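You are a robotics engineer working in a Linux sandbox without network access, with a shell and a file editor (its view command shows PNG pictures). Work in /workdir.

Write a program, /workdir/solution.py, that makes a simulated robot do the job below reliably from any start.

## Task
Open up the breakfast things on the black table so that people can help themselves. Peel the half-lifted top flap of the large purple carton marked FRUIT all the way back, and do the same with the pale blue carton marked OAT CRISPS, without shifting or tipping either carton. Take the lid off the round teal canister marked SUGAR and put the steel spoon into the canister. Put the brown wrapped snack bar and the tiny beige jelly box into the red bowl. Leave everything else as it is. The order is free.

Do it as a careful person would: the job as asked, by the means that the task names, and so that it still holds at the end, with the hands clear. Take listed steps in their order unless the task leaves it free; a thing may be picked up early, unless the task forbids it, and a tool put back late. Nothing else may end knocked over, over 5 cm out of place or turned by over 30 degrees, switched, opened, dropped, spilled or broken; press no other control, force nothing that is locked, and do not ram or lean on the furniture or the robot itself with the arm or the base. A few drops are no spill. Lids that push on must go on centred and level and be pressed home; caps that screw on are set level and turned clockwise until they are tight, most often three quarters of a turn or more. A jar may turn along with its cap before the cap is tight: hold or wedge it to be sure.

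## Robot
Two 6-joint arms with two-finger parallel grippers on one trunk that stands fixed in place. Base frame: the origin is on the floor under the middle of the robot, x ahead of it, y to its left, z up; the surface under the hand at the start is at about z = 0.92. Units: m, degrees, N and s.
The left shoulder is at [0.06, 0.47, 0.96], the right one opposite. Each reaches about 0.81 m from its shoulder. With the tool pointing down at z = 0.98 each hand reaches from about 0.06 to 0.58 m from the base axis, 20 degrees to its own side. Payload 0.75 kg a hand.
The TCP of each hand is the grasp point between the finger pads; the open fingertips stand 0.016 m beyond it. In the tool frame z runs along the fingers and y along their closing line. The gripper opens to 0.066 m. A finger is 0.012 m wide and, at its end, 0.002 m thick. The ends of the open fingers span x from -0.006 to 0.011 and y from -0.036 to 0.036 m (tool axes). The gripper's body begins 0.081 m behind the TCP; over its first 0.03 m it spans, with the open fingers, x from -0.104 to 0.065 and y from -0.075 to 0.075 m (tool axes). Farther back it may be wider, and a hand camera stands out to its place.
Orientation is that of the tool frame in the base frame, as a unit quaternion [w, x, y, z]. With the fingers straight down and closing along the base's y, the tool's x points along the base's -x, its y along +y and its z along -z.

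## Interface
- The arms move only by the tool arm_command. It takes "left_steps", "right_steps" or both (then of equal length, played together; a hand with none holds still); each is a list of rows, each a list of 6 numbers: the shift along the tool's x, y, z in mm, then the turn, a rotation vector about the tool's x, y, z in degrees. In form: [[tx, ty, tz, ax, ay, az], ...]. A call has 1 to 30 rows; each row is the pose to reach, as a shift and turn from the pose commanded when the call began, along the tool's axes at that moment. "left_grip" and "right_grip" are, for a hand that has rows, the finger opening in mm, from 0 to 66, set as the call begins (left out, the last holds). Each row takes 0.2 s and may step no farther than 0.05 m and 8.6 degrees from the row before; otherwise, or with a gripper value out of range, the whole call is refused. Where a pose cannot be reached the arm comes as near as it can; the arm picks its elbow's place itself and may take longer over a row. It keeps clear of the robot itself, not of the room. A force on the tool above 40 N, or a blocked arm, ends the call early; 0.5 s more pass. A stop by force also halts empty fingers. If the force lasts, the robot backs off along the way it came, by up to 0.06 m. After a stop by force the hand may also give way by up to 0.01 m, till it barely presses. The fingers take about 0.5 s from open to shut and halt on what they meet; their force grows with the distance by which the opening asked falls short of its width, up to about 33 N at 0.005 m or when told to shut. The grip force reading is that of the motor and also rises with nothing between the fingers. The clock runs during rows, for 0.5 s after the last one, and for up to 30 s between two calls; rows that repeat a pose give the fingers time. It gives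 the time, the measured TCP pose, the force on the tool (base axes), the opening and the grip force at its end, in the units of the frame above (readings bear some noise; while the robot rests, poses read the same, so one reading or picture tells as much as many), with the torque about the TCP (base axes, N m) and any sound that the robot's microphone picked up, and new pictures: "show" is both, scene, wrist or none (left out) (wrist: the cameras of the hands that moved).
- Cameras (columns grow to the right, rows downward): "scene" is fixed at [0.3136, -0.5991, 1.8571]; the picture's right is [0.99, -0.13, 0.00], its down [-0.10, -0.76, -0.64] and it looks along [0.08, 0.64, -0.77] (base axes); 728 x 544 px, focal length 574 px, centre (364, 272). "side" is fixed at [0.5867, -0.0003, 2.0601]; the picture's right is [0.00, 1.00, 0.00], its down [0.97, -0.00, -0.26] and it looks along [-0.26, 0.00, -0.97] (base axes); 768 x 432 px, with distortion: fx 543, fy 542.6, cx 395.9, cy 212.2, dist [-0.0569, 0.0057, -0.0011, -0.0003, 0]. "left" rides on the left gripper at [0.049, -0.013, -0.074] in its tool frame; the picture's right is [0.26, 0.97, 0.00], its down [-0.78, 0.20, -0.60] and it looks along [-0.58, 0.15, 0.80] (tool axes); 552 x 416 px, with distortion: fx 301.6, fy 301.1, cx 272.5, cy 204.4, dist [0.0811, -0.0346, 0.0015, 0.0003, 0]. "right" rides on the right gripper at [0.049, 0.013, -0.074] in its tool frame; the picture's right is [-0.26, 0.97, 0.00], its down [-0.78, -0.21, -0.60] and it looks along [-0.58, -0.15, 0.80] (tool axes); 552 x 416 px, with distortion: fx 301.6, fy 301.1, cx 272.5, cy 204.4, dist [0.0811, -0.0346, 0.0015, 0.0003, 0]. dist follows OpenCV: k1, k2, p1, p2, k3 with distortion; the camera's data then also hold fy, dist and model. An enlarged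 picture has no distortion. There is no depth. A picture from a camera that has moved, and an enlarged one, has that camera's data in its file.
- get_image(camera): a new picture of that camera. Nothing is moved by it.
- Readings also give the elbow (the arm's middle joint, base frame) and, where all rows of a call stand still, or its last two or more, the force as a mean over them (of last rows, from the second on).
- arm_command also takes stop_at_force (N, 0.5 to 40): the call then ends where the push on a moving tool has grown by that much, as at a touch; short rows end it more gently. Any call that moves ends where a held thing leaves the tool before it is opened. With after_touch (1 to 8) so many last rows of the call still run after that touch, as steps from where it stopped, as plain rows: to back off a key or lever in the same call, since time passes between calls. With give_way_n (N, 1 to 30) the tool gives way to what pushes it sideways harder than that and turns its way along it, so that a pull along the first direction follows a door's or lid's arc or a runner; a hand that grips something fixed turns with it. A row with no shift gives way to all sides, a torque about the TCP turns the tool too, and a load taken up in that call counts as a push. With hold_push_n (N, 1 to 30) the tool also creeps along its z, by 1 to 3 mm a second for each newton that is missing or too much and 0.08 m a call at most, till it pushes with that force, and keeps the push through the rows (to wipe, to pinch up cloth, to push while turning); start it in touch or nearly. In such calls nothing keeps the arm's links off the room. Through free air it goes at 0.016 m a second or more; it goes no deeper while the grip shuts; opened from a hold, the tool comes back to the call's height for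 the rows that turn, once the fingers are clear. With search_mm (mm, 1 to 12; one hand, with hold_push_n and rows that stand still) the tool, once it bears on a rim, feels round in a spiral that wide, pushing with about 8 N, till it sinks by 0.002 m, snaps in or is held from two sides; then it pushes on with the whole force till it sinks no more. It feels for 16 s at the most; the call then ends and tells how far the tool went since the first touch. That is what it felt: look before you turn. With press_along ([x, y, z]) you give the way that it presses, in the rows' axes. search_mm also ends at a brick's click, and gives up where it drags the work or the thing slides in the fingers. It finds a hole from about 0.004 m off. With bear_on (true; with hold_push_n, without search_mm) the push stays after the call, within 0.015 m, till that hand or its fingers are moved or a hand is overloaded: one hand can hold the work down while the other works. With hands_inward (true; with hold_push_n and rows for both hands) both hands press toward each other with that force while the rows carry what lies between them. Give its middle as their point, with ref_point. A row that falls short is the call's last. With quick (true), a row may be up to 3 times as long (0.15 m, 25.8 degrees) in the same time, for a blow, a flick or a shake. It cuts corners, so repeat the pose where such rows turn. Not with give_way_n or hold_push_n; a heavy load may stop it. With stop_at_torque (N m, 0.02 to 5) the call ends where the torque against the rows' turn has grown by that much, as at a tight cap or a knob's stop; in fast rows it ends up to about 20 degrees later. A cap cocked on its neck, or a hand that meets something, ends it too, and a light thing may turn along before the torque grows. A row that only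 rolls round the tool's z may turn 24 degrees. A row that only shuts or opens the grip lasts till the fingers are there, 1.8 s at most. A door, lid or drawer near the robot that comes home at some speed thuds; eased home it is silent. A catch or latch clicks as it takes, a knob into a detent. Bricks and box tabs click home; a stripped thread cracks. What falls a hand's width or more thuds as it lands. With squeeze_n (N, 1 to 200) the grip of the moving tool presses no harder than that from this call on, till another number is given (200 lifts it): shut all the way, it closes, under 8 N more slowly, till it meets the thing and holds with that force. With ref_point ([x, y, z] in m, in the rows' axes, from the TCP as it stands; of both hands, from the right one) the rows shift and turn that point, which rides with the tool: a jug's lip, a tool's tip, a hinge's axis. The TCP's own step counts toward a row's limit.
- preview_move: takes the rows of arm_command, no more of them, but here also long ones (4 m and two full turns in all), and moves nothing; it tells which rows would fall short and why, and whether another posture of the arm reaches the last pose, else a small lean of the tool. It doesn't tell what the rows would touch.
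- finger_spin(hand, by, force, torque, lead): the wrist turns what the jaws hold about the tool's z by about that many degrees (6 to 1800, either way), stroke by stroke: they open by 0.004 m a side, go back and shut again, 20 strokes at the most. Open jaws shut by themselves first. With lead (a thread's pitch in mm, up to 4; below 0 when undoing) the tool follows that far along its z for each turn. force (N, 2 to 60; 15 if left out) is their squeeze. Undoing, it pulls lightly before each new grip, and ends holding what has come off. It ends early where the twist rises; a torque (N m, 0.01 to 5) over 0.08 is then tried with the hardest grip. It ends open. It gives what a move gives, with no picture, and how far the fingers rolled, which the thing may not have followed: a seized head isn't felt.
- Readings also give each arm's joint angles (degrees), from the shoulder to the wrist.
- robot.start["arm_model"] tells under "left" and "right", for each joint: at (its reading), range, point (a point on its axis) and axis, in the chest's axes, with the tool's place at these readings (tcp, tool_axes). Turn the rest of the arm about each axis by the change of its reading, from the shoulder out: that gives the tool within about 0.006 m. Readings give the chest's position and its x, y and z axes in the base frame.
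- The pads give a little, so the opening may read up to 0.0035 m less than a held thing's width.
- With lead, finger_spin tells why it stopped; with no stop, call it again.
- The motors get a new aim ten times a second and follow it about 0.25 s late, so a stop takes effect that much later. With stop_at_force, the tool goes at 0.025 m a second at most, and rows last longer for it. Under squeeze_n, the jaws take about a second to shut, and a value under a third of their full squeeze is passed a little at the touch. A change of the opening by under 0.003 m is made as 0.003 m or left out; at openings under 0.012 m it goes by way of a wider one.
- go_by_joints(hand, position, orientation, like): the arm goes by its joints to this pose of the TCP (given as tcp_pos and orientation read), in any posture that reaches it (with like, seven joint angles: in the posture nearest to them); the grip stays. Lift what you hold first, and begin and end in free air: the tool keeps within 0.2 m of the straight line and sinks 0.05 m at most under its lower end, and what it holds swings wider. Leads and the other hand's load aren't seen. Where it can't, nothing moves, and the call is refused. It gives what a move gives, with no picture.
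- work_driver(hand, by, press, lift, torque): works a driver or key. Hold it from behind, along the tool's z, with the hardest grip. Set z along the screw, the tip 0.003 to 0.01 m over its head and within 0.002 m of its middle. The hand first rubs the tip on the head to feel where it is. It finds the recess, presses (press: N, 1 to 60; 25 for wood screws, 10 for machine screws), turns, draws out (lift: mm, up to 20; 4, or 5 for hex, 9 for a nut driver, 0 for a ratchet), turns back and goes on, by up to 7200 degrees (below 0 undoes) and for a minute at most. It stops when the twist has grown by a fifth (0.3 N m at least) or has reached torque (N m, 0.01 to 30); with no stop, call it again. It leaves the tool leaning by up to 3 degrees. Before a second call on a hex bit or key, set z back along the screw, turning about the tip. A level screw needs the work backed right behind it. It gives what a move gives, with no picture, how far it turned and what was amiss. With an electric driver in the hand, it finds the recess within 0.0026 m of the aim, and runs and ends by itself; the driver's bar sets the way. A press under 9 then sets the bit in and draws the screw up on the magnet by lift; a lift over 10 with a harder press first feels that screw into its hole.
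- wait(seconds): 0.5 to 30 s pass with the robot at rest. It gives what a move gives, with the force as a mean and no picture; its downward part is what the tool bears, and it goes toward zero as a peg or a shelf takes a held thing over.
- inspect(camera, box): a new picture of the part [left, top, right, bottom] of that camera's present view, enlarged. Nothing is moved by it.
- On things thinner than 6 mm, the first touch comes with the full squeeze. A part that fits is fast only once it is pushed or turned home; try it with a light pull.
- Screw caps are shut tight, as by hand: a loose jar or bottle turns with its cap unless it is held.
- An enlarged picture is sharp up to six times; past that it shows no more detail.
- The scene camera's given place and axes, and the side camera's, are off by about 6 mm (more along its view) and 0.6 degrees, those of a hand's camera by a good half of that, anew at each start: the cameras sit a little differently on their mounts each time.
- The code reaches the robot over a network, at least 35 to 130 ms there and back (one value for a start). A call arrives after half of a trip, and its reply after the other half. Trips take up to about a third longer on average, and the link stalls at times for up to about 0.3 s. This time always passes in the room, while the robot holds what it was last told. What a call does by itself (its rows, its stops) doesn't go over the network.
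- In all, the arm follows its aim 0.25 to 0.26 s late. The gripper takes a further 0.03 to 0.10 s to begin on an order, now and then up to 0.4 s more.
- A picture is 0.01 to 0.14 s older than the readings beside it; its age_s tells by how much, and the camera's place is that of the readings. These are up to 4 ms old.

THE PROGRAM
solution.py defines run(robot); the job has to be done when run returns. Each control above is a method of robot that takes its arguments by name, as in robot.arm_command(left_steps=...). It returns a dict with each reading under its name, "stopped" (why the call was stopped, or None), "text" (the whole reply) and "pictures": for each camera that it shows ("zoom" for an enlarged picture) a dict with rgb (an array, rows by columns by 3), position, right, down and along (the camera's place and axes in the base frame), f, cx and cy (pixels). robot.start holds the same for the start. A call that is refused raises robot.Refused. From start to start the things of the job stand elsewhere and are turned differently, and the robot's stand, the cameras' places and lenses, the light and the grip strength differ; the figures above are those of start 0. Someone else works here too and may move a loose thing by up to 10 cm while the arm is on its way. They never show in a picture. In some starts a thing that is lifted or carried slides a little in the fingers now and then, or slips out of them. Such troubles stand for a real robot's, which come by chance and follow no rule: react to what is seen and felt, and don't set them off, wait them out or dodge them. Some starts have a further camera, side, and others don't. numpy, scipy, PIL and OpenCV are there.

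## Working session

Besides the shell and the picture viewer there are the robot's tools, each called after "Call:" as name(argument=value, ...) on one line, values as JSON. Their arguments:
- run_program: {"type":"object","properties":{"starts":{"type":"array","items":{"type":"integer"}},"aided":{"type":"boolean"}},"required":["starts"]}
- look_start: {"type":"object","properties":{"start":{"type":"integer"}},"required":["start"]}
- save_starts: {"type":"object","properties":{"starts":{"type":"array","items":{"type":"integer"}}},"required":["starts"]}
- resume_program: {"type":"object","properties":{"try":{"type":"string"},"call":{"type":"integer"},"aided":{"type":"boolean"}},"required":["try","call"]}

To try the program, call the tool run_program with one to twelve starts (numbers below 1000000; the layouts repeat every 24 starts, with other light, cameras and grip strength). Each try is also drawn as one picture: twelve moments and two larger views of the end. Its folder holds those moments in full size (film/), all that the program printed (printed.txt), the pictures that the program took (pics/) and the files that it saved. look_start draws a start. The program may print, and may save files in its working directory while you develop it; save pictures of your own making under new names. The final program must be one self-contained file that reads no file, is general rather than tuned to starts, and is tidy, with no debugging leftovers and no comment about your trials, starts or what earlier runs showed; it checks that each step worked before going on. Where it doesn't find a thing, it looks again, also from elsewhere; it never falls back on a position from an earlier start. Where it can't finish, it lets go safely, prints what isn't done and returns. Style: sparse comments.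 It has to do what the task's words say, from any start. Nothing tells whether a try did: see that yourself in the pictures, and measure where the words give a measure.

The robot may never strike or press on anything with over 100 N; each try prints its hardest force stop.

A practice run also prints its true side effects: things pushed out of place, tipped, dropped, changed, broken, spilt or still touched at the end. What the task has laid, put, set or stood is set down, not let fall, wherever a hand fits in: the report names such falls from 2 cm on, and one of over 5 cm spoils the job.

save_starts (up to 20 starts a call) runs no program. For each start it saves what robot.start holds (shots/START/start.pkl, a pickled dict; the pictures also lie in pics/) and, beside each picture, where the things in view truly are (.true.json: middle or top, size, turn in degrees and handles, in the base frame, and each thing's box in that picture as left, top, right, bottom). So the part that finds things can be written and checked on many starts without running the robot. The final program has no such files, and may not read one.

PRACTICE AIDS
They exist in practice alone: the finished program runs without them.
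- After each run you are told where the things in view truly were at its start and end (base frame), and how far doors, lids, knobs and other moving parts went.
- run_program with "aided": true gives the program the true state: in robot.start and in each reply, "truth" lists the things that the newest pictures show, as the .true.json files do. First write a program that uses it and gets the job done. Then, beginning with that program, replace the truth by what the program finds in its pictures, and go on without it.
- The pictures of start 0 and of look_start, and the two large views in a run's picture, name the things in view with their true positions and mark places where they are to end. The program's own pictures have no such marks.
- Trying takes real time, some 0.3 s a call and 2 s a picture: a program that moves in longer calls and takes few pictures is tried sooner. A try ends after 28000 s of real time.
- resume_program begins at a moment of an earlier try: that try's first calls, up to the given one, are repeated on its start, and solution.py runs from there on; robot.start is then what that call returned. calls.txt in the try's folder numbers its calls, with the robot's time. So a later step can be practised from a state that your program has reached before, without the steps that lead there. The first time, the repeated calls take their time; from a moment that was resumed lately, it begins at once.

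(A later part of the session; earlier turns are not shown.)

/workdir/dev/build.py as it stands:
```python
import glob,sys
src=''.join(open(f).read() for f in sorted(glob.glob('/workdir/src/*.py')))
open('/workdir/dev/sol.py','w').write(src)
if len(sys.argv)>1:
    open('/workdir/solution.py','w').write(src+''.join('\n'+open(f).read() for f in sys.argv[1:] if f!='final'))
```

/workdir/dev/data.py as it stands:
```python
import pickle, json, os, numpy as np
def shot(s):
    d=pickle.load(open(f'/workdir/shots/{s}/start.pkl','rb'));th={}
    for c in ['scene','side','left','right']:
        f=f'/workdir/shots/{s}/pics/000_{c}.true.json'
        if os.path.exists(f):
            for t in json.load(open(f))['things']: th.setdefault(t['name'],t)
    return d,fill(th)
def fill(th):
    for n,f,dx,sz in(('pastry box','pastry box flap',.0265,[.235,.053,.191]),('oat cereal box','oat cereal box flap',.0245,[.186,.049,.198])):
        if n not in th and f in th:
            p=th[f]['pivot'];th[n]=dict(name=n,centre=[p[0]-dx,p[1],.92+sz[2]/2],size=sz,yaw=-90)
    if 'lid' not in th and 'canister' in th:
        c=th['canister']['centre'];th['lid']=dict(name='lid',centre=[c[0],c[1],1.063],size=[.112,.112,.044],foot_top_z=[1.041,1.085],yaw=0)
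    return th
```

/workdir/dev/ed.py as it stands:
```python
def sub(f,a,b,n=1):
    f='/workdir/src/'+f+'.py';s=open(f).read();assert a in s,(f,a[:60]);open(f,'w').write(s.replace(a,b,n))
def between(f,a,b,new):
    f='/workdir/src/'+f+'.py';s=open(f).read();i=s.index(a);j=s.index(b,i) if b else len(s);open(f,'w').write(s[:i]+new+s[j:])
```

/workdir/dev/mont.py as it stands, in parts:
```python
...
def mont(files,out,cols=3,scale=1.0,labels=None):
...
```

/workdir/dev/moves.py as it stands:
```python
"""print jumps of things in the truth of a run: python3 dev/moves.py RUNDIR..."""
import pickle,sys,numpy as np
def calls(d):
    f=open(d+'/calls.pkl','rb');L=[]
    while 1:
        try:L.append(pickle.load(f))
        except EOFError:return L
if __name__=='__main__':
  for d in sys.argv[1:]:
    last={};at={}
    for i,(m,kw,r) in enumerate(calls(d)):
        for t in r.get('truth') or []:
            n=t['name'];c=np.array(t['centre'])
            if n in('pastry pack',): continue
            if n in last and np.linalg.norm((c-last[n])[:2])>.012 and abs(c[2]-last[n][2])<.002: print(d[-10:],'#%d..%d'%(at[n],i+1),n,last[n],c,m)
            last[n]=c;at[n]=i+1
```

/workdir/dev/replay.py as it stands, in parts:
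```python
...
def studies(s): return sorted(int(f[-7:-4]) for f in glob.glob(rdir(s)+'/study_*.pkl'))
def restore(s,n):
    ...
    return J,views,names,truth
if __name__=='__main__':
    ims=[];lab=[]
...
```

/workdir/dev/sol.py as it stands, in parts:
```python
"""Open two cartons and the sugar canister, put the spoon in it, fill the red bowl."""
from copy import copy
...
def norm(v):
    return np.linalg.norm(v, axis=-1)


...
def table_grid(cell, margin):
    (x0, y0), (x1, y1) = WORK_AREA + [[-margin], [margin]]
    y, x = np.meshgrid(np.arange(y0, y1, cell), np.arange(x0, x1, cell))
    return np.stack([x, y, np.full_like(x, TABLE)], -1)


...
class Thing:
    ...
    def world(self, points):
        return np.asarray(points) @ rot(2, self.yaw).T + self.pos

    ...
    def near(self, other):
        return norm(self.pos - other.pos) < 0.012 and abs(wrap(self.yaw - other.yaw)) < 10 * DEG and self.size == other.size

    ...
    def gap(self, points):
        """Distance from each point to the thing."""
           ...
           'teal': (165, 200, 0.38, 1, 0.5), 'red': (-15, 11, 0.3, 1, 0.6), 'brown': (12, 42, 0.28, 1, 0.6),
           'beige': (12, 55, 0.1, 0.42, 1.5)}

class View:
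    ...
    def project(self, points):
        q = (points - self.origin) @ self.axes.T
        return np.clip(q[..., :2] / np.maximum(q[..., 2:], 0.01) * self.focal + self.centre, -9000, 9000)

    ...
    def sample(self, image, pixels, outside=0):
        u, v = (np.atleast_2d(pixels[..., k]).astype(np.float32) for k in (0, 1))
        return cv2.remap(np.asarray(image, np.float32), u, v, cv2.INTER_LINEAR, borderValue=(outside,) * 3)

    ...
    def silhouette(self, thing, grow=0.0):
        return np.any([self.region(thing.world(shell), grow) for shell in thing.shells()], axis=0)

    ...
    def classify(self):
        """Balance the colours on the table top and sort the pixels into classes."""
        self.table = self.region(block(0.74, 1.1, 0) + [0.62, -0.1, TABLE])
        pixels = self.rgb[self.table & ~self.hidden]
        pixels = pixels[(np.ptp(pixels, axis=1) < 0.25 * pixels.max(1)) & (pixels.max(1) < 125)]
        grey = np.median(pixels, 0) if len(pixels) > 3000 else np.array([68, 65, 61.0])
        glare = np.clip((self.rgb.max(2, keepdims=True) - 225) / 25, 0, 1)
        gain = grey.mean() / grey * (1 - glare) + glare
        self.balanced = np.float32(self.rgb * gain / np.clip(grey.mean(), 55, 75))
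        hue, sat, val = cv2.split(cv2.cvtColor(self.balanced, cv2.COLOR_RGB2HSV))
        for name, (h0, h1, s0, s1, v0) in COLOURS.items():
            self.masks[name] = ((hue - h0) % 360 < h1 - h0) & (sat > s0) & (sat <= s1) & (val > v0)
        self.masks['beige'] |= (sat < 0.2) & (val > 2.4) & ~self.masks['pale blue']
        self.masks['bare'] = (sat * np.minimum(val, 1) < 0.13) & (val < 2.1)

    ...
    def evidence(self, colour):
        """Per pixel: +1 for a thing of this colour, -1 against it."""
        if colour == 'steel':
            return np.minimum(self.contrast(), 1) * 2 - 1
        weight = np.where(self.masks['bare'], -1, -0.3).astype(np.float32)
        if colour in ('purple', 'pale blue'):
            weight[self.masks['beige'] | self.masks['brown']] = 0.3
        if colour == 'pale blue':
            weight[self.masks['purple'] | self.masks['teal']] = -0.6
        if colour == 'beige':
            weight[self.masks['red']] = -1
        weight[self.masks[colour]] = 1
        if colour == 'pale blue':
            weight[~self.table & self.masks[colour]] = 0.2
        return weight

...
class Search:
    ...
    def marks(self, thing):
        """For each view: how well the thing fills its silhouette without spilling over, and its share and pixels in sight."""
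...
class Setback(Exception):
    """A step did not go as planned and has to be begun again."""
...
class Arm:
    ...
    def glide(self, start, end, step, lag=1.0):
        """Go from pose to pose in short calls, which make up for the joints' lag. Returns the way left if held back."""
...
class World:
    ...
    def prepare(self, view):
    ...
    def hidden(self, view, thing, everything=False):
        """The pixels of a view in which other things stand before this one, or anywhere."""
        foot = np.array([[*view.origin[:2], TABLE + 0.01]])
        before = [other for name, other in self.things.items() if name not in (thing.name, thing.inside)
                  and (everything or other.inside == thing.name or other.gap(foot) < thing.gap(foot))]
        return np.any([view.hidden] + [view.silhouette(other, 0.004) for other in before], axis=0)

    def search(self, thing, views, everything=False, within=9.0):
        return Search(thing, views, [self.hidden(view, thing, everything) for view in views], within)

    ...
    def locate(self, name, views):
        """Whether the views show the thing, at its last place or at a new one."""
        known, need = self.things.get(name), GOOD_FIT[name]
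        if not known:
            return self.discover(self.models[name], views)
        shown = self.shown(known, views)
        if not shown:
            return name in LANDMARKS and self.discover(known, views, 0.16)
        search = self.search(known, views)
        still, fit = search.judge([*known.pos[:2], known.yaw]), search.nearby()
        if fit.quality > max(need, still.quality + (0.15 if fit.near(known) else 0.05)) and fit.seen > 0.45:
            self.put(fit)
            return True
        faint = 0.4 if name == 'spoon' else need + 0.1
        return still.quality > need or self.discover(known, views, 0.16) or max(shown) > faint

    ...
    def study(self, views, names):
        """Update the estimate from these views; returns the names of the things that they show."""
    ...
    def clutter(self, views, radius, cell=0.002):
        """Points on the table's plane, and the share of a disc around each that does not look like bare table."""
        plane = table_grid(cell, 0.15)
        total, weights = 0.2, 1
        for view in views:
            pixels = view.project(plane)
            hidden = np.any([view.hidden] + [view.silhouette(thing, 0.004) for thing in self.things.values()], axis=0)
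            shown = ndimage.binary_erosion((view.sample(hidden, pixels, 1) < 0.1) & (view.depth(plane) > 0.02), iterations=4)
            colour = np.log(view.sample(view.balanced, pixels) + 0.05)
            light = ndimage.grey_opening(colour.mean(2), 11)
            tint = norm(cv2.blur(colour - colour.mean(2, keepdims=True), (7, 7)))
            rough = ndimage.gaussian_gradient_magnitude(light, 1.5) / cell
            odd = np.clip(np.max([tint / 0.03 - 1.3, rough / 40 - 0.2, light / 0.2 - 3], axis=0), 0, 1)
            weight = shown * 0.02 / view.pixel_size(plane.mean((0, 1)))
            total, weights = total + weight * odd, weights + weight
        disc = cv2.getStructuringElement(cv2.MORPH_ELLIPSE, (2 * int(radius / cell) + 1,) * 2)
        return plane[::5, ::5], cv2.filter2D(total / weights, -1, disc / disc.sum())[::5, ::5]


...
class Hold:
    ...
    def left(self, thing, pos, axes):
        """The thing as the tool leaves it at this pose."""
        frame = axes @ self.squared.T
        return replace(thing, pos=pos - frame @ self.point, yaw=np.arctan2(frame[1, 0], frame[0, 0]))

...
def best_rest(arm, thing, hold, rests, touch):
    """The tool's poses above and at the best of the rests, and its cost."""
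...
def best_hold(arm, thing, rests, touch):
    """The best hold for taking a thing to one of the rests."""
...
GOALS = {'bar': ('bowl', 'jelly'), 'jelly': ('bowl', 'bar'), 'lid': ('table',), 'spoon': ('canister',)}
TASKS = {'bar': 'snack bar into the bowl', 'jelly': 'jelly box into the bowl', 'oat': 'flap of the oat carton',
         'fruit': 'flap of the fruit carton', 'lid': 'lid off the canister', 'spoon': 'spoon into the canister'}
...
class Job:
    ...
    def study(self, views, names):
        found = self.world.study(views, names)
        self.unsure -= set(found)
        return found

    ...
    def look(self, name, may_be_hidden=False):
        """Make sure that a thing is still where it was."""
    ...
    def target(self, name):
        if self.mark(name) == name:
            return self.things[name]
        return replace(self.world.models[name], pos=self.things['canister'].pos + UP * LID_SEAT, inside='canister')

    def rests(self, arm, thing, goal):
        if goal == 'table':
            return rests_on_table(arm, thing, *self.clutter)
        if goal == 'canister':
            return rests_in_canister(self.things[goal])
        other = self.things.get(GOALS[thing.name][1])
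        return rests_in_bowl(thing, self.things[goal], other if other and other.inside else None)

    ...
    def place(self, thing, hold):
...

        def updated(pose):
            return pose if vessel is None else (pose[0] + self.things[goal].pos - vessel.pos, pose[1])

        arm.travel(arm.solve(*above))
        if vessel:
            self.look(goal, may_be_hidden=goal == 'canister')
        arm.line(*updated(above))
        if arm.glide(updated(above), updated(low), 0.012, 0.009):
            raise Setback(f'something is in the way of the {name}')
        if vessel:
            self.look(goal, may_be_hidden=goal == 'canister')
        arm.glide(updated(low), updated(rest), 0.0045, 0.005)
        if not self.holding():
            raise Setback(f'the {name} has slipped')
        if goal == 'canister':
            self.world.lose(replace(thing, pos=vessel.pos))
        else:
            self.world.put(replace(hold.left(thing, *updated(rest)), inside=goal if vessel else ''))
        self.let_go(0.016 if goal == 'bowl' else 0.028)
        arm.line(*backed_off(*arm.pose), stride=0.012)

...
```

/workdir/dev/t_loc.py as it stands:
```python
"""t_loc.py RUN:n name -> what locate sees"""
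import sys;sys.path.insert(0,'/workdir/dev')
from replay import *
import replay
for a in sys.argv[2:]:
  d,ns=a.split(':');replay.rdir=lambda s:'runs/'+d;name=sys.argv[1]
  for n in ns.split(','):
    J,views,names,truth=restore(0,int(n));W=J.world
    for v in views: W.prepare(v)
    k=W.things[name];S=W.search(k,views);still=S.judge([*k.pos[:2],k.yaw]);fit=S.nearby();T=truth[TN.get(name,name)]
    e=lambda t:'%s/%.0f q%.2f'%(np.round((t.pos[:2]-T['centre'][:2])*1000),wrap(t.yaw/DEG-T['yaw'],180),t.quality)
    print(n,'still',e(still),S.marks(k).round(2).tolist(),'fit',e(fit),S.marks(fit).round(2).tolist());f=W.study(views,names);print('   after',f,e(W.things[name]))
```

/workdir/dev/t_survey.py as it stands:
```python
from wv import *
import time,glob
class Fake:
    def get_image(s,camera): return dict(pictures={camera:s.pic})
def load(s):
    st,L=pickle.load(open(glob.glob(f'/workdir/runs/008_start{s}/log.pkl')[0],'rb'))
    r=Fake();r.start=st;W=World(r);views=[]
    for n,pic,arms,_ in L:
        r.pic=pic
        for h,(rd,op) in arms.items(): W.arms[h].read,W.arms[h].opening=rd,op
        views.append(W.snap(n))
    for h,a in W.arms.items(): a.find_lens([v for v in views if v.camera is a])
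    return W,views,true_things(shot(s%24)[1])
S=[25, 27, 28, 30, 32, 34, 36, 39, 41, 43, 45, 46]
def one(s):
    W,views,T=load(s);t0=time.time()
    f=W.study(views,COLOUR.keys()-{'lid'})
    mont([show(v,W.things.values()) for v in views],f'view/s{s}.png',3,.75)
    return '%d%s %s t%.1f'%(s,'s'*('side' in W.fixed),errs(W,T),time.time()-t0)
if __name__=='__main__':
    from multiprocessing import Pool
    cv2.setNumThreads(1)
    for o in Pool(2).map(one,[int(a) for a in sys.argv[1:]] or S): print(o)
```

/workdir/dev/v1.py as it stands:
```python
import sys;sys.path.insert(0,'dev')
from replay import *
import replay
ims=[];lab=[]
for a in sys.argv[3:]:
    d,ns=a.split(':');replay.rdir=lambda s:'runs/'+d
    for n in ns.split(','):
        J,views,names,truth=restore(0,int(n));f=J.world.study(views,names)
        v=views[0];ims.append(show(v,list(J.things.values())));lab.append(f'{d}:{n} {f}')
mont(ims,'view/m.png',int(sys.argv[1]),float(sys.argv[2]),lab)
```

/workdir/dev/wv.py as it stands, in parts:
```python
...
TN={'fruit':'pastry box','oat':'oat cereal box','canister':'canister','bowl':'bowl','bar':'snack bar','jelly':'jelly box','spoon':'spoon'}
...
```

View /workdir/view/m.png

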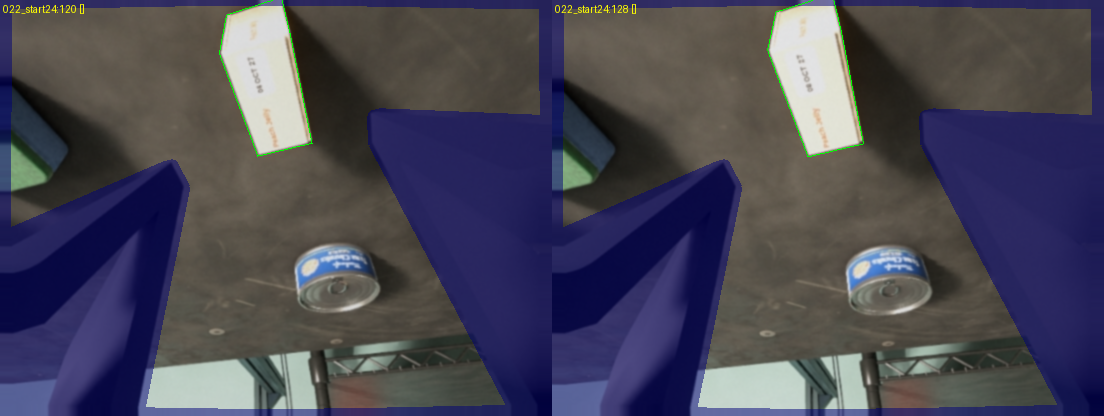

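```bash
cd /workdir; cat > dev/t_marks.py <<'E'
"""cache views + true silhouettes; print low marks per thing. usage: t_marks.py 'GLOB' [names]"""
import sys;sys.path.insert(0,'/workdir/dev')
from replay import *
import replay
from multiprocessing import Pool
def one(d):
    replay.rdir=lambda s:d;out=[]
    for n in studies(0)[1:]:
        J,views,names,truth=restore(0,n);W=J.world
        if len(views)>3 and n>20: continue
        want=[k for k in sys.argv[2].split(',') if k in W.things and not W.things[k].inside and TN.get(k,k) in truth and norm(W.things[k].pos[:2]-truth[TN.get(k,k)]['centre'][:2])<.006]
        if not want: continue
        for v in views: W.prepare(v)
        for k in want:
            t=W.things[k]
            for v,m in zip(views,W.search(t,views).marks(t)):
                if m[1]>.45:
                    sel=v.silhouette(t)&~W.hidden(v,t);out.append((k,d[5:]+':%d'%n,v.camera.name,m[0],np.median(v.rgb[sel],0),np.median(v.balanced[sel],0)))
    return out
if __name__=='__main__':
    R=sum(Pool(2).map(one,sorted(sum((glob.glob('runs/'+g) for g in sys.argv[1].split(',')),[]))),[]);pickle.dump(R,open('/tmp/marks.pkl','wb'))
    for k in sys.argv[2].split(','):
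        for cams in(('left','right'),('scene',),('side',)):
            A=sorted((r for r in R if r[0]==k and r[2] in cams),key=lambda r:r[3]);seen=set();low=[]
            for r in A:
                if r[1].split(':')[0] not in seen and len(seen)<4: seen.add(r[1].split(':')[0]);low.append('%s %.2f %s'%(r[1].replace('_start','/'),r[3],r[4].astype(int)))
            if A: print(k,cams[0],len(A),np.percentile([r[3] for r in A],[2,10,50]).round(2),' | '.join(low))
E
du -sh runs; df -h /workdir | tail -1; ls runs | awk -F_ '{print $1}' | uniq -c | tr '\n' ' '; time OMP_NUM_THREADS=1 python3 dev/t_marks.py '02*,019*' jelly,bar,oat
```

```text
5.5G	runs
/dev/vda        252G  7.1G   75G   9% /
      1 003       1 004       3 005       1 006       6 007      12 008       2 009       2 010       1 011       1 012       1 013       2 014       1 015       6 016       4 017       1 018       1 019       5 020       6 021       8 022 jelly left 67 [0.26 0.3  0.91] 021/21:80 -0.09 [82 71 58] | 022/24:120 0.26 [219 219 208] | 021/15:22 0.38 [100  85  66] | 021/11:28 0.62 [198 207 182]
jelly scene 144 [0.39 0.54 0.79] 021/21:117 0.27 [97 93 83] | 020/7:82 0.37 [139 134 118] | 022/24:167 0.44 [97 81 61] | 022/17:74 0.51 [133 130 109]
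jelly side 125 [0.56 0.64 0.86] 022/25:84 0.39 [105 101  91] | 020/2:21 0.56 [200 203 186] | 020/7:68 0.63 [226 223 215] | 022/24:132 0.70 [231 227 219]
bar left 37 [0.58 0.65 0.73] 022/25:21 0.49 [135 102  78] | 020/8:28 0.64 [128  99  69] | 021/16:21 0.65 [162 125  92] | 021/15:29 0.65 [103  78  61]
bar scene 45 [0.4  0.49 0.6 ] 020/7:37 0.40 [179 153 130] | 022/19:21 0.48 [134 111  95] | 022/17:28 0.49 [159 130 108] | 022/25:17 0.49 [146 123 110]
bar side 23 [0.56 0.57 0.66] 020/8:28 0.56 [116  89  69] | 020/20:17 0.57 [169 135 103] | 022/19:17 0.57 [152 117  90] | 022/24:33 0.58 [153 118  89]
oat left 109 [0.56 0.61 0.7 ] 021/21:363 0.52 [157 152 132] | 020/22:354 0.52 [171 159 139] | 020/8:351 0.55 [145 147 130] | 022/18:80 0.58 [181 208 207]
oat scene 548 [0.42 0.51 0.7 ] 022/25:184 0.32 [105 108  96] | 021/12:315 0.42 [111 101  78] | 022/17:174 0.44 [113 101  81] | 022/23:175 0.49 [115 108  88]
oat side 650 [0.26 0.63 0.75] 022/24:314 0.13 [144 133 111] | 021/15:134 0.49 [117 114 103] | 022/25:108 0.56 [143 152 147] | 020/22:237 0.56 [112 109  91]
real	1m1.489s
user	1m56.916s
sys	0m1.971s
```

```bash
cd /workdir; python3 dev/v1.py 2 0.8 021_start21:80 021_start15:22; grep "study\(80\|22\) " runs/021_start21/dev.txt runs/021_start15/dev.txt | cut -c1-150
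```

```text
runs/021_start21/dev.txt:  study22 ['bar'] found ['bar'] :: bar 3,2/-0 cpu0.3
runs/021_start21/dev.txt:  study80 ['jelly'] found ['jelly'] :: jelly 1,3/-1 cpu0.4
runs/021_start15/dev.txt:  study22 ['bar'] found ['bar'] :: bar 2,-1/-1 cpu0.3
```

View /workdir/view/m.png

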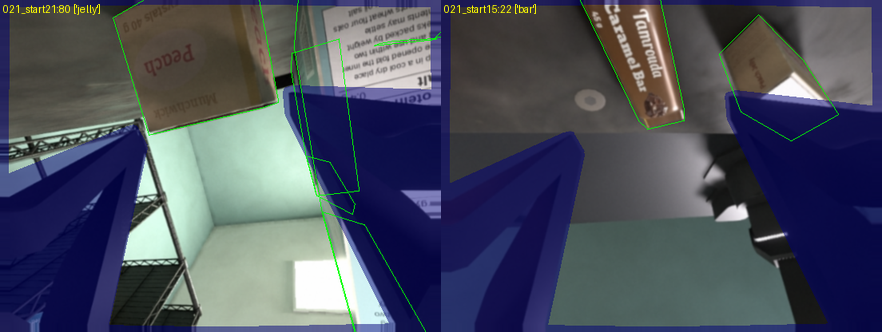

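```bash
cd /workdir; python3 - <<'E'
import sys;sys.path.insert(0,'/workdir/dev')
from ed import *
sub('c_view',"""           'beige': (12, 55, 0.1, 0.42, 1.5)}""","""           'beige': (12, 55, 0.1, 0.42, 1.5), 'tan': (12, 55, 0.13, 0.42, 0.7)}""")
sub('c_view',"(sat < 0.2) & (val > 2.4) & ~self.masks['pale blue']","(sat < 0.2) & (val > 2.4) & (~self.masks['pale blue'] | (self.rgb[..., 0] > self.rgb[..., 2]))")
sub('c_view',"""            weight[self.masks['red']] = -1
""","""            weight[self.masks['tan']], weight[self.masks['red']] = 0.15, -1
""")
sub('g_world',"still.quality + (0.15 if fit.near(known) else 0.05))","still.quality + 0.13)")
E
python3 dev/build.py final; OMP_NUM_THREADS=1 python3 dev/t_marks.py '02*,019*' jelly; cat dev/t_margin.py | head -30
python3 - <<'E'
import sys,glob;sys.path.insert(0,'/workdir/dev')
from moves import *
for d in sorted(glob.glob('/workdir/runs/02[012]_*')):
    L=calls(d);T={}
    for m,kw,r in L:
        for t in r.get('truth') or []: T[t['name']]=t
    b=np.array(T['bowl']['centre']);o=d[14:].replace('_start','/')
    for n in('snack bar','jelly box'):
        t=T[n];o+=' | %s z%.0f yaw%.0f tilt%s'%(np.round((np.array(t['centre'])-b)[:2]*1000),t['centre'][2]*1000,t['yaw'],t.get('tilt'))
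    print(o)
E
```

```text
jelly left 67 [0.62 0.79 0.93] 021/21:80 -0.03 [82 71 58] | 021/11:28 0.62 [198 207 182] | 021/15:22 0.62 [100  85  66] | 022/24:120 0.79 [219 219 208]
jelly scene 144 [0.42 0.56 0.85] 021/21:117 0.28 [97 93 83] | 020/7:82 0.40 [139 134 118] | 022/17:74 0.53 [133 130 109] | 021/11:81 0.61 [120 111  91]
jelly side 125 [0.59 0.65 0.87] 022/25:84 0.40 [105 101  91] | 020/2:21 0.58 [200 203 186] | 020/7:68 0.64 [226 223 215] | 021/11:66 0.75 [247 246 224]
from t_survey import *
def one(s):
    W,views,T=load(s)
    if len(sys.argv)>1:
        views=[v for v in views if v.camera.name!='side']
    W.study(views,COLOUR.keys()-{'lid'})
    out=errs(W,T)+'\n    '
    for n in ('jelly','bar','spoon','oat'):
        t=W.things.get(n,T[n]);S_=W.search(t,views,True);good=S_.judge([*t.pos[:2],t.yaw])
        hid=[h|v.silhouette(t,.01) for h,v in zip(S_.hidden,views)]
        bad=Search(t,views,hid).anywhere()
        out+=' %s %.2f/%.2f(%.2f,%.2f)'%(n,merit(good),merit(bad),*bad.pos[:2])
    return '%d %s'%(s,out)
if __name__=='__main__':
    from multiprocessing import Pool
    cv2.setNumThreads(1)
    for o in Pool(2).map(one,S): print(o)
020/2 | [ 3. -1.] z962 yaw58 tilt4 | [-25.  15.] z963 yaw58 tilt5
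020/20 | [3. 0.] z961 yaw-138 tilt6 | [-26.  30.] z979 yaw-45 tilt43
020/22 | [-5.  3.] z963 yaw41 tilt10 | [ 17. -20.] z956 yaw-142 tilt26
020/7 | [-1. -2.] z961 yaw59 tilt4 | [-27.  16.] z966 yaw59 tilt2
020/8 | [-3. -2.] z961 yaw-135 tilt5 | [ 20. -23.] z964 yaw45 tilt7
021/11 | [0. 0.] z962 yaw-137 tilt3 | [-23.  21.] z965 yaw44 tilt6
021/12 | [0. 3.] z963 yaw-134 tilt3 | [ 22. -19.] z964 yaw46 tilt3
021/13 | [ 1. -3.] z961 yaw48 tilt6 | [-21.  19.] z964 yaw-132 tilt2
021/15 | [ 3. -3.] z962 yaw48 tilt9 | [-22.  22.] z952 yaw47 tilt43
021/16 | [-3.  3.] z963 yaw46 tilt7 | [ 22. -21.] z952 yaw47 tilt43
021/21 | [ 2. -3.] z962 yaw-133 tilt6 | [-20.  20.] z963 yaw-134 tilt2
022/17 | [-2.  5.] z963 yaw-131 tilt12 | [ 21. -18.] z956 yaw-132 tilt27
022/18 | [0. 3.] z960 yaw57 tilt5 | [ 34. -22.] z979 yaw-38 tilt44
022/19 | [-2.  3.] z963 yaw-131 tilt2 | [ 22. -19.] z961 yaw-132 tilt16
022/23 | [-1.  1.] z961 yaw43 tilt2 | [ 20. -22.] z965 yaw-137 tilt9
022/24 | [-3.  1.] z962 yaw58 tilt6 | [ 26. -15.] z962 yaw-124 tilt14
022/25 | [ 6. 22.] z956 yaw-126 tilt26 | [23. -7.] z957 yaw54 tilt20
022/27 | [1. 2.] z962 yaw-134 tilt4 | [ 23. -21.] z965 yaw46 tilt6
022/44 | [ 2. -1.] z961 yaw-137 tilt5 | [-30.  26.] z979 yaw-47 tilt42
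```

```bash
cd /workdir; cat dev/dry.py; python3 - <<'E'
import sys;sys.path.insert(0,'/workdir/dev')
from ed import *
between('h_plan',"        yaws = other.yaw + np.arange(4)","    else:\n        spots = [(yaw, bowl.pos)","""        apart = (other.size[1] + thing.size[1]) / 2 + 0.003
        spots = [(other.yaw + flip, other.world([0, side * apart, 0])) for flip in (0, np.pi) for side in (-1, 1)]
""")
E
python3 dev/build.py final; time OMP_NUM_THREADS=1 python3 dev/dry.py 2>&1 | cut -c1-200
```

```text
"""kinematic stand-in: python3 dev/dry.py LAYOUT... runs solution.py with perception stubbed by the truth"""
import sys,os,runpy,tempfile,time,types;sys.path.insert(0,'/workdir/dev')
import numpy as np
from data import shot
from scipy.spatial.transform import Rotation
class Dry:
    class Refused(Exception): pass
    def __init__(s,st,G):
        s.start=st;s.G=G;s.r={k:v for k,v in st.items()};s.n=0;s.pinching=0;s.rows=0;s.pics=0;s.width=lambda h,g:g if g else .02
    def get_image(s,camera): s.pics+=1;return dict(pictures={camera:s.start['pictures'][camera]})
    def arm_command(s,**kw):
        s.n+=1;r=dict(s.r,stopped=None,text='')
        for h in('left','right'):
            if h+'_steps' not in kw: continue
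            rows=np.array(kw[h+'_steps']);assert 1<=len(rows)<=30,len(rows);s.rows+=len(rows)
            P=np.vstack([[0,0,0],rows[:,:3]]);Q=Rotation.from_rotvec(np.vstack([[0,0,0],rows[:,3:]]),degrees=True)
            assert np.linalg.norm(np.diff(P,axis=0),axis=1).max()<=50 and np.degrees((Q[:-1].inv()*Q[1:]).magnitude()).max()<=8.6,'row too long'
            w,*v=r[h+'_orientation'];R=Rotation.from_quat([*v,w]);r[h+'_tcp_pos']=r[h+'_tcp_pos']+R.apply(P[-1])/1000
            q=(R*Q[-1]).as_quat();r[h+'_orientation']=[q[3],*q[:3]]
            if h+'_grip' in kw: r[h+'_opening']=s.width(h,kw[h+'_grip']/1000);r[h+'_grasp_force']=5*(kw[h+'_grip']<26 or (kw[h+'_grip']<52 and s.pinching))
        s.r=r;return r
def load(s,path='/workdir/solution.py'):
    m=types.ModuleType('sol_');sys.modules['sol_']=m;exec(compile(open(path).read(),path,'exec'),m.__dict__);G=m.__dict__
    import wv
    st,th=shot(s);T={n:G['Thing'](**vars(t)) for n,t in wv.true_things(th).items()}
    for m_ in os.environ.get('MOVE','').split():
        n_,x_,y_,a_=m_.split(',');T[n_].pos[:2]=float(x_),float(y_);T[n_].yaw=float(a_)*np.pi/180
    def study(W,views,names,*a,**k):
        for n in names:
            if n not in W.things and n in T: W.put(T[n])
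        return [n for n in names if n in W.things]
    G['World'].study=study;G['World'].shows_handle=lambda *a:True;G['Arm'].find_lens=lambda *a:None
    def clutter(W,views,radius):
        P=G['table_grid'](.01,.15);b=th['camera power brick']['centre']
        return P,1.*((P[...,0]<b[0]-.335+radius)|(P[...,1]>b[1]+.085-radius)|((P[...,0]>b[0]-.07-radius)&(P[...,1]>b[1]-.03-radius)))
    G['World'].clutter=clutter
    R=Dry(st,G);G['Arm'].lag=lambda a,way:np.zeros(6)
    return G,R,T
def one(s):
    import io,contextlib,traceback
    G,R,T=load(s);t0=time.time();f=io.StringIO()
    with contextlib.redirect_stdout(f):
        try: G['run'](R)
        except Exception: print(traceback.format_exc()[-700:])
    return 'L%d calls %d rows %d pics %d t%.0f %s'%(s,R.n,R.rows,R.pics,time.time()-t0,f.getvalue().strip())
if __name__=='__main__':
    os.chdir(tempfile.mkdtemp())
    from multiprocessing import Pool
    for o in Pool(2).imap(one,[int(a) for a in sys.argv[1:]] or range(24)): print(o,flush=True)
L0 calls 252 rows 1006 pics 97 t7 All done.
L1 calls 248 rows 982 pics 97 t5 All done.
L2 calls 251 rows 991 pics 97 t5 All done.
L3 calls 252 rows 1015 pics 97 t6 All done.
L4 calls 250 rows 981 pics 97 t5 All done.
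L5 calls 250 rows 974 pics 97 t5 All done.
L6 calls 250 rows 999 pics 97 t6 All done.
L7 calls 254 rows 1018 pics 97 t4 All done.
L8 calls 251 rows 1025 pics 97 t6 All done.
L9 calls 254 rows 1040 pics 97 t4 All done.
L10 calls 258 rows 1106 pics 97 t8 All done.
L11 calls 251 rows 1000 pics 97 t6 All done.
L12 calls 253 rows 990 pics 97 t5 All done.
L13 calls 255 rows 1008 pics 97 t5 All done.
L14 calls 252 rows 1010 pics 97 t5 All done.
L15 calls 253 rows 1045 pics 97 t7 All done.
L16 calls 256 rows 1059 pics 97 t7 All done.
L17 calls 252 rows 1008 pics 97 t5 All done.
L18 calls 256 rows 1043 pics 97 t6 All done.
L19 calls 255 rows 1013 pics 97 t5 All done.
L20 calls 250 rows 976 pics 97 t9 All done.
L21 calls 288 rows 1173 pics 106 t10 All done.
L22 calls 250 rows 980 pics 97 t11 All done.
L23 calls 253 rows 1011 pics 97 t6 All done.
real	1m14.472s
user	2m21.862s
sys	0m3.057s
```

```bash
cd /workdir
cat dev/t_free.py; python3 - <<'E'
import sys,glob;sys.path.insert(0,'/workdir/dev')
from moves import *
for d in sorted(glob.glob('/workdir/runs/02[012]_*')):
    L=calls(d);T={}
    for m,kw,r in L:
        for t in r.get('truth') or []: T[t['name']]=t
    print(d[14:].replace('_start','/'),T['lid']['centre'],T['camera power brick']['centre'],T['camera power brick'].get('size'),T['camera power brick'].get('yaw'))
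E
```

```text
from t_survey import *
def one(s):
    W,views,T=load(s);W.study(views,COLOUR.keys()-{'lid'})
    ref=[v for v in views if v.camera.name in('side',)] or views[:1]
    v=ref[0];plane=table_grid(.002,.15);im=np.uint8(np.clip(v.sample(v.balanced,v.project(plane))*90,0,255));o=str(s)
    for cams,col in(('scene,left,side',(0,255,0)),('scene,left',(255,255,0))):
        use=[v for v in views if v.camera.name in cams.split(',')]
        t0=time.time();P,c=W.clutter(use,.066);sp=spots_for_lid(W.arms["left"],P,c);o+=' %.2f'%sp[0][0]
        for k,(cost,p) in enumerate(sp):
            u=(p-plane[0,0])/.002;cv2.circle(im,(int(u[1]),int(u[0])),28 if k==0 else 2,col,1)
    return im[::-1,::-1][110:-30,:400].copy(),o
if __name__=='__main__':
    from multiprocessing import Pool
    cv2.setNumThreads(1)
    r=Pool(2).map(one,S);mont([a for a,_ in r],'view/m.png',4,1,[b for _,b in r])
020/2 [0.339, 0.496, 0.942] [0.595, 0.485, 0.935] [0.05, 0.118, 0.03] -90.0
020/20 [0.469, 0.35, 0.942] [0.595, 0.485, 0.935] [0.05, 0.118, 0.03] -90.0
020/22 [0.349, 0.392, 0.942] [0.595, 0.385, 0.935] [0.05, 0.118, 0.03] -90.0
020/7 [0.36, 0.254, 0.942] [0.595, 0.385, 0.935] [0.05, 0.118, 0.03] -90.0
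020/8 [0.37, 0.273, 0.942] [0.595, 0.485, 0.935] [0.05, 0.118, 0.03] -90.0
021/11 [0.401, 0.303, 0.942] [0.645, 0.335, 0.935] [0.05, 0.118, 0.03] -90.0
021/12 [0.526, 0.348, 0.942] [0.645, 0.435, 0.935] [0.05, 0.118, 0.03] -90.0
021/13 [0.49, 0.294, 0.942] [0.595, 0.385, 0.935] [0.05, 0.118, 0.03] -90.0
021/15 [0.438, 0.421, 0.942] [0.595, 0.485, 0.935] [0.05, 0.118, 0.03] -90.0
021/16 [0.466, 0.303, 0.942] [0.595, 0.385, 0.935] [0.05, 0.118, 0.03] -90.0
021/21 [0.44, 0.35, 0.942] [0.645, 0.335, 0.935] [0.05, 0.118, 0.03] -90.0
022/17 [0.386, 0.39, 0.942] [0.645, 0.435, 0.935] [0.05, 0.118, 0.03] -90.0
022/18 [0.349, 0.391, 0.942] [0.595, 0.385, 0.935] [0.05, 0.118, 0.03] -90.0
022/19 [0.498, 0.472, 0.942] [0.595, 0.585, 0.935] [0.05, 0.118, 0.03] -90.0
022/23 [0.348, 0.293, 0.942] [0.595, 0.285, 0.935] [0.05, 0.118, 0.03] -90.0
022/24 [0.391, 0.403, 0.942] [0.595, 0.385, 0.935] [0.05, 0.118, 0.03] -90.0
022/25 [0.531, 0.424, 0.957] [0.595, 0.485, 0.935] [0.05, 0.118, 0.03] -90.0
022/27 [0.35, 0.403, 0.942] [0.595, 0.385, 0.935] [0.05, 0.118, 0.03] -90.0
022/44 [0.479, 0.397, 0.942] [0.595, 0.485, 0.935] [0.05, 0.118, 0.03] -90.0
```

```bash
cd /workdir; cat > dev/t_free3.py <<'E'
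"""clutter map from a run's survey: t_free3.py run run ..."""
import sys;sys.path.insert(0,'/workdir/dev')
from replay import *
import replay
from multiprocessing import Pool
def one(d):
    replay.rdir=lambda s:'runs/'+d;J,views,names,truth=restore(0,studies(0)[0]);W=J.world
    if os.environ.get('NOSIDE'): views=[v for v in views if v.camera.name!='side']
    W.study(views,names);v=[v for v in views if v.camera.name in('side','scene')][-1];plane=table_grid(.002,.15)
    im=np.uint8(np.clip(v.sample(v.balanced,v.project(plane))*90,0,255));P,c=W.clutter(views,.002)
    m=cv2.resize(np.uint8(np.clip(c,0,1)*255),im.shape[1::-1])[...,None].repeat(3,2)
    J.clutter=W.clutter(views,.066);lid=J.target('lid');J.things['canister'].covered=False
    R=sorted(J.rests(J.arms['left'],lid,'table'),key=lambda r:r[0])[::18]
    for a in(im,m):
        for k,(cost,way) in enumerate(R):
            u=(way[1][0]-plane[0,0])/.002;cv2.circle(a,(int(u[1]),int(u[0])),28 if k==0 else 2,(0,255,0),1)
    return np.hstack([a[::-1,::-1][130:-50,20:300] for a in(im,m)]).copy(),d+' '+str(np.round([r[0] for r in R],1))
import os
if __name__=='__main__':
    r=Pool(2).map(one,sys.argv[2:]);mont([a for a,_ in r],'view/m.png',int(sys.argv[1]),1,[b for _,b in r])
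E
OMP_NUM_THREADS=1 python3 dev/t_free3.py 2 022_start25 022_start44 021_start12 022_start23
```

```text
(no output)
```

View /workdir/view/m.png

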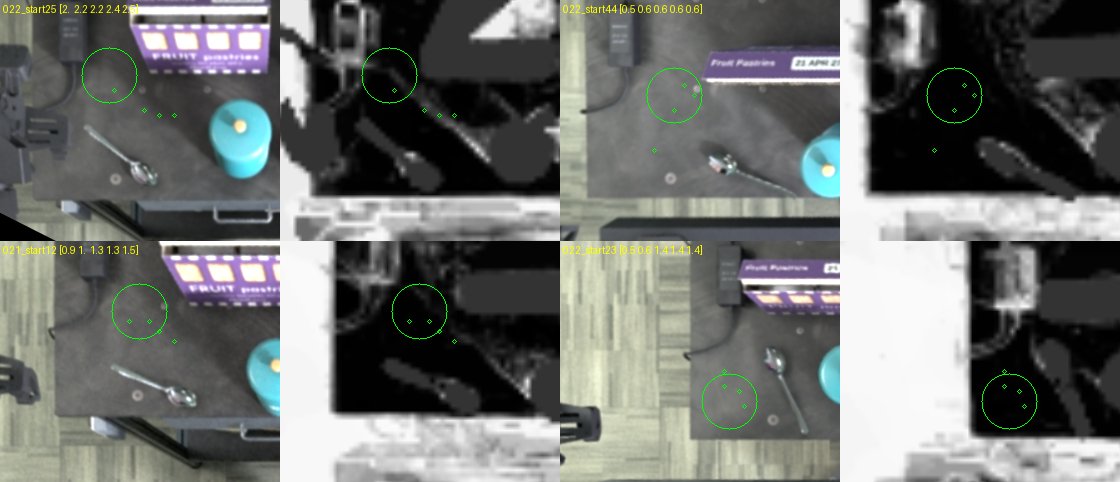

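```bash
cd /workdir; python3 - <<'E'
import sys;sys.path.insert(0,'/workdir/dev')
from ed import *
sub('g_world',"        total, weights = 0.2, 1\n","        total, weights = 0, 1\n")
sub('g_world',"""        disc = cv2.getStructuringElement""","""        dense = np.clip(ndimage.gaussian_filter(total / weights, 0.012 / cell) / 0.1 - 1.1, 0, 1.5)
        disc = cv2.getStructuringElement""")
sub('g_world',"cv2.filter2D(total / weights, -1,","cv2.filter2D((0.4 * total + 0.2) / weights + dense, -1,")
sub('g_world','and the share of a disc around each that does not look like bare table."""','and how unlike bare table a disc around each looks. Lone lines count little."""')
E
python3 dev/build.py final; OMP_NUM_THREADS=1 python3 dev/t_free3.py 2 022_start25 022_start44 021_start12 022_start23 021_start11 020_start7
```

```text
(no output)
```

View /workdir/view/m.png

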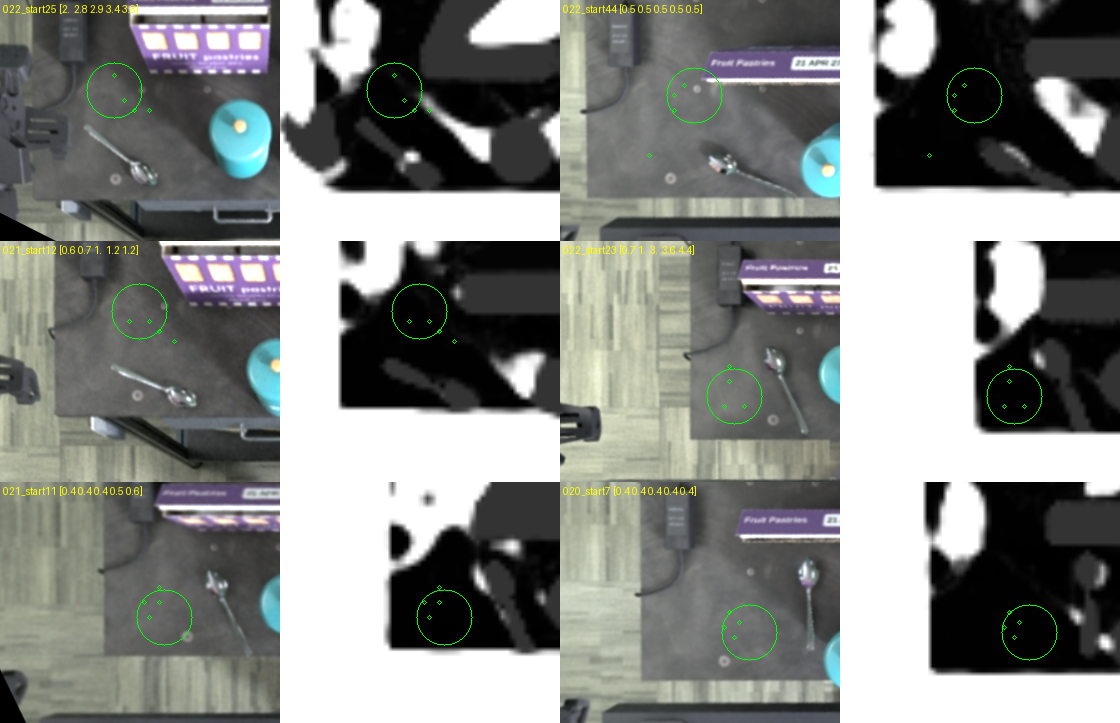

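```bash
cd /workdir; python3 - <<'E'
import sys;sys.path.insert(0,'/workdir/dev')
from ed import *
sub('i_job',"""        if arm.glide(updated(above), updated(low), 0.012, 0.009):
            raise Setback(f'something is in the way of the {name}')
        if vessel:
            self.look(goal, may_be_hidden=goal == 'canister')
        arm.glide(updated(low), updated(rest), 0.0045, 0.005)
""","""        blocked = arm.glide(updated(above), updated(low), 0.012, 0.009)
        if vessel:
            self.look(goal, may_be_hidden=goal == 'canister')
        if blocked or arm.glide(updated(low), updated(rest), 0.0045, 0.005) > (0.03 if vessel else 0.008):
            points, clutter = self.clutter
            clutter[norm(points - hold.left(thing, *rest).pos) < 0.04] = 1
            raise Setback(f'something is in the way of the {name}')
""")
E
python3 dev/build.py final; cat > dev/t_free4.py <<'E'
import sys;sys.path.insert(0,'/workdir/dev')
from replay import *
import replay
from multiprocessing import Pool
def one(d):
    o=d[5:].replace('_start','/')
    for noside in(0,1):
        replay.rdir=lambda s:d;J,views,names,truth=restore(0,studies(0)[0]);W=J.world
        if noside: views=[v for v in views if v.camera.name!='side']
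        f=W.study(views,names);J.clutter=W.clutter(views,.066);lid=J.target('lid');arm=J.arms['left']
        hold=best_hold(arm,lid,J.rests(arm,lid,'table'),('table',));J.things['canister'].covered=False
        way,c=best_rest(arm,lid,hold,J.rests(arm,lid,'table'),('table',));p=hold.left(lid,*way[1]).pos
        b=np.array(truth['camera power brick']['centre']);g=norm(np.maximum(abs(p-b)[:2]-[.059,.025],0))-.0555
        o+=' | %s c%.1f brick %.0f edges %.0f,%.0f spoon %.0f'%(set(names)-set(f) or '',c,g*1e3,(p[0]-b[0]+.335)*1e3,(b[1]+.085-p[1])*1e3,(J.things['spoon'].gap(p[None])[0]-.0555)*1e3)
    return o
for o in Pool(2).map(one,sorted(glob.glob('runs/02*'))): print(o)
E
OMP_NUM_THREADS=1 python3 dev/t_free4.py
```

```text
020/2 |  c1.1 brick 130 edges 90,90 spoon 29 |  c1.0 brick 130 edges 90,90 spoon 28
020/20 |  c0.5 brick 68 edges 220,220 spoon 54 |  c0.6 brick 68 edges 220,220 spoon 53
020/22 |  c0.6 brick 120 edges 100,90 spoon 38 |  c0.5 brick 130 edges 90,90 spoon 45
020/7 | {'jelly'} c0.4 brick 144 edges 110,220 spoon 47 | {'jelly'} c0.5 brick 144 edges 110,220 spoon 48
020/8 |  c0.4 brick 197 edges 110,300 spoon 53 |  c0.5 brick 197 edges 110,300 spoon 53
021/11 |  c0.5 brick 131 edges 90,120 spoon 52 |  c0.5 brick 131 edges 90,120 spoon 52
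021/12 |  c0.7 brick 27 edges 220,170 spoon 49 |  c0.8 brick 27 edges 220,170 spoon 49
021/13 |  c2.5 brick 27 edges 220,170 spoon 9 |  c2.5 brick 27 edges 220,170 spoon 11
021/15 |  c0.6 brick 48 edges 180,150 spoon 53 |  c0.7 brick 39 edges 190,150 spoon 51
021/16 |  c0.5 brick 34 edges 210,170 spoon 51 |  c0.5 brick 34 edges 210,170 spoon 51
021/21 |  c1.3 brick 90 edges 130,80 spoon 22 |  c1.3 brick 90 edges 130,80 spoon 22
022/17 |  c1.0 brick 120 edges 100,100 spoon 49 |  c1.1 brick 120 edges 100,100 spoon 48
022/18 |  c0.6 brick 120 edges 100,90 spoon 38 |  c0.6 brick 120 edges 100,90 spoon 38
022/19 |  c0.6 brick 70 edges 240,230 spoon 50 |  c0.7 brick 32 edges 240,190 spoon 88
022/23 |  c0.8 brick 120 edges 100,90 spoon 29 |  c0.9 brick 120 edges 100,90 spoon 29
022/24 |  c3.8 brick 100 edges 120,70 spoon 10 |  c3.3 brick 70 edges 150,80 spoon 8
022/25 |  c2.1 brick 20 edges 230,170 spoon 18 |  c2.2 brick 20 edges 230,170 spoon 18
022/27 |  c1.0 brick 120 edges 100,80 spoon 31 |  c1.1 brick 120 edges 100,80 spoon 31
022/44 |  c0.6 brick 59 edges 220,210 spoon 49 |  c0.6 brick 68 edges 220,220 spoon 54
```

```bash
cd /workdir; OMP_NUM_THREADS=1 python3 dev/t_free3.py 2 021_start13 022_start24; grep study runs/020_start7/dev.txt | head -3 | cut -c1-200
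```

```text
  study15 ['spoon', 'canister', 'fruit', 'bar', 'bowl', 'jelly', 'oat'] found ['bowl', 'canister', 'fruit', 'oat', 'bar', 'spoon'] :: bowl 2,-1/0 | canister 2,-2/0 | fruit 1,-2/-0 fl39(40) piv[0.612, 
  study31 ['jelly'] found ['jelly'] :: jelly 0,2/0 cpu1.8
  study33 ['bowl', 'canister', 'fruit', 'oat', 'bar', 'spoon', 'jelly'] found ['bowl', 'canister', 'fruit', 'oat', 'bar', 'jelly', 'spoon'] :: bowl 0,-1/0 | canister 0,-2/0 | fruit -1,-2/-0 fl39(40) p
```

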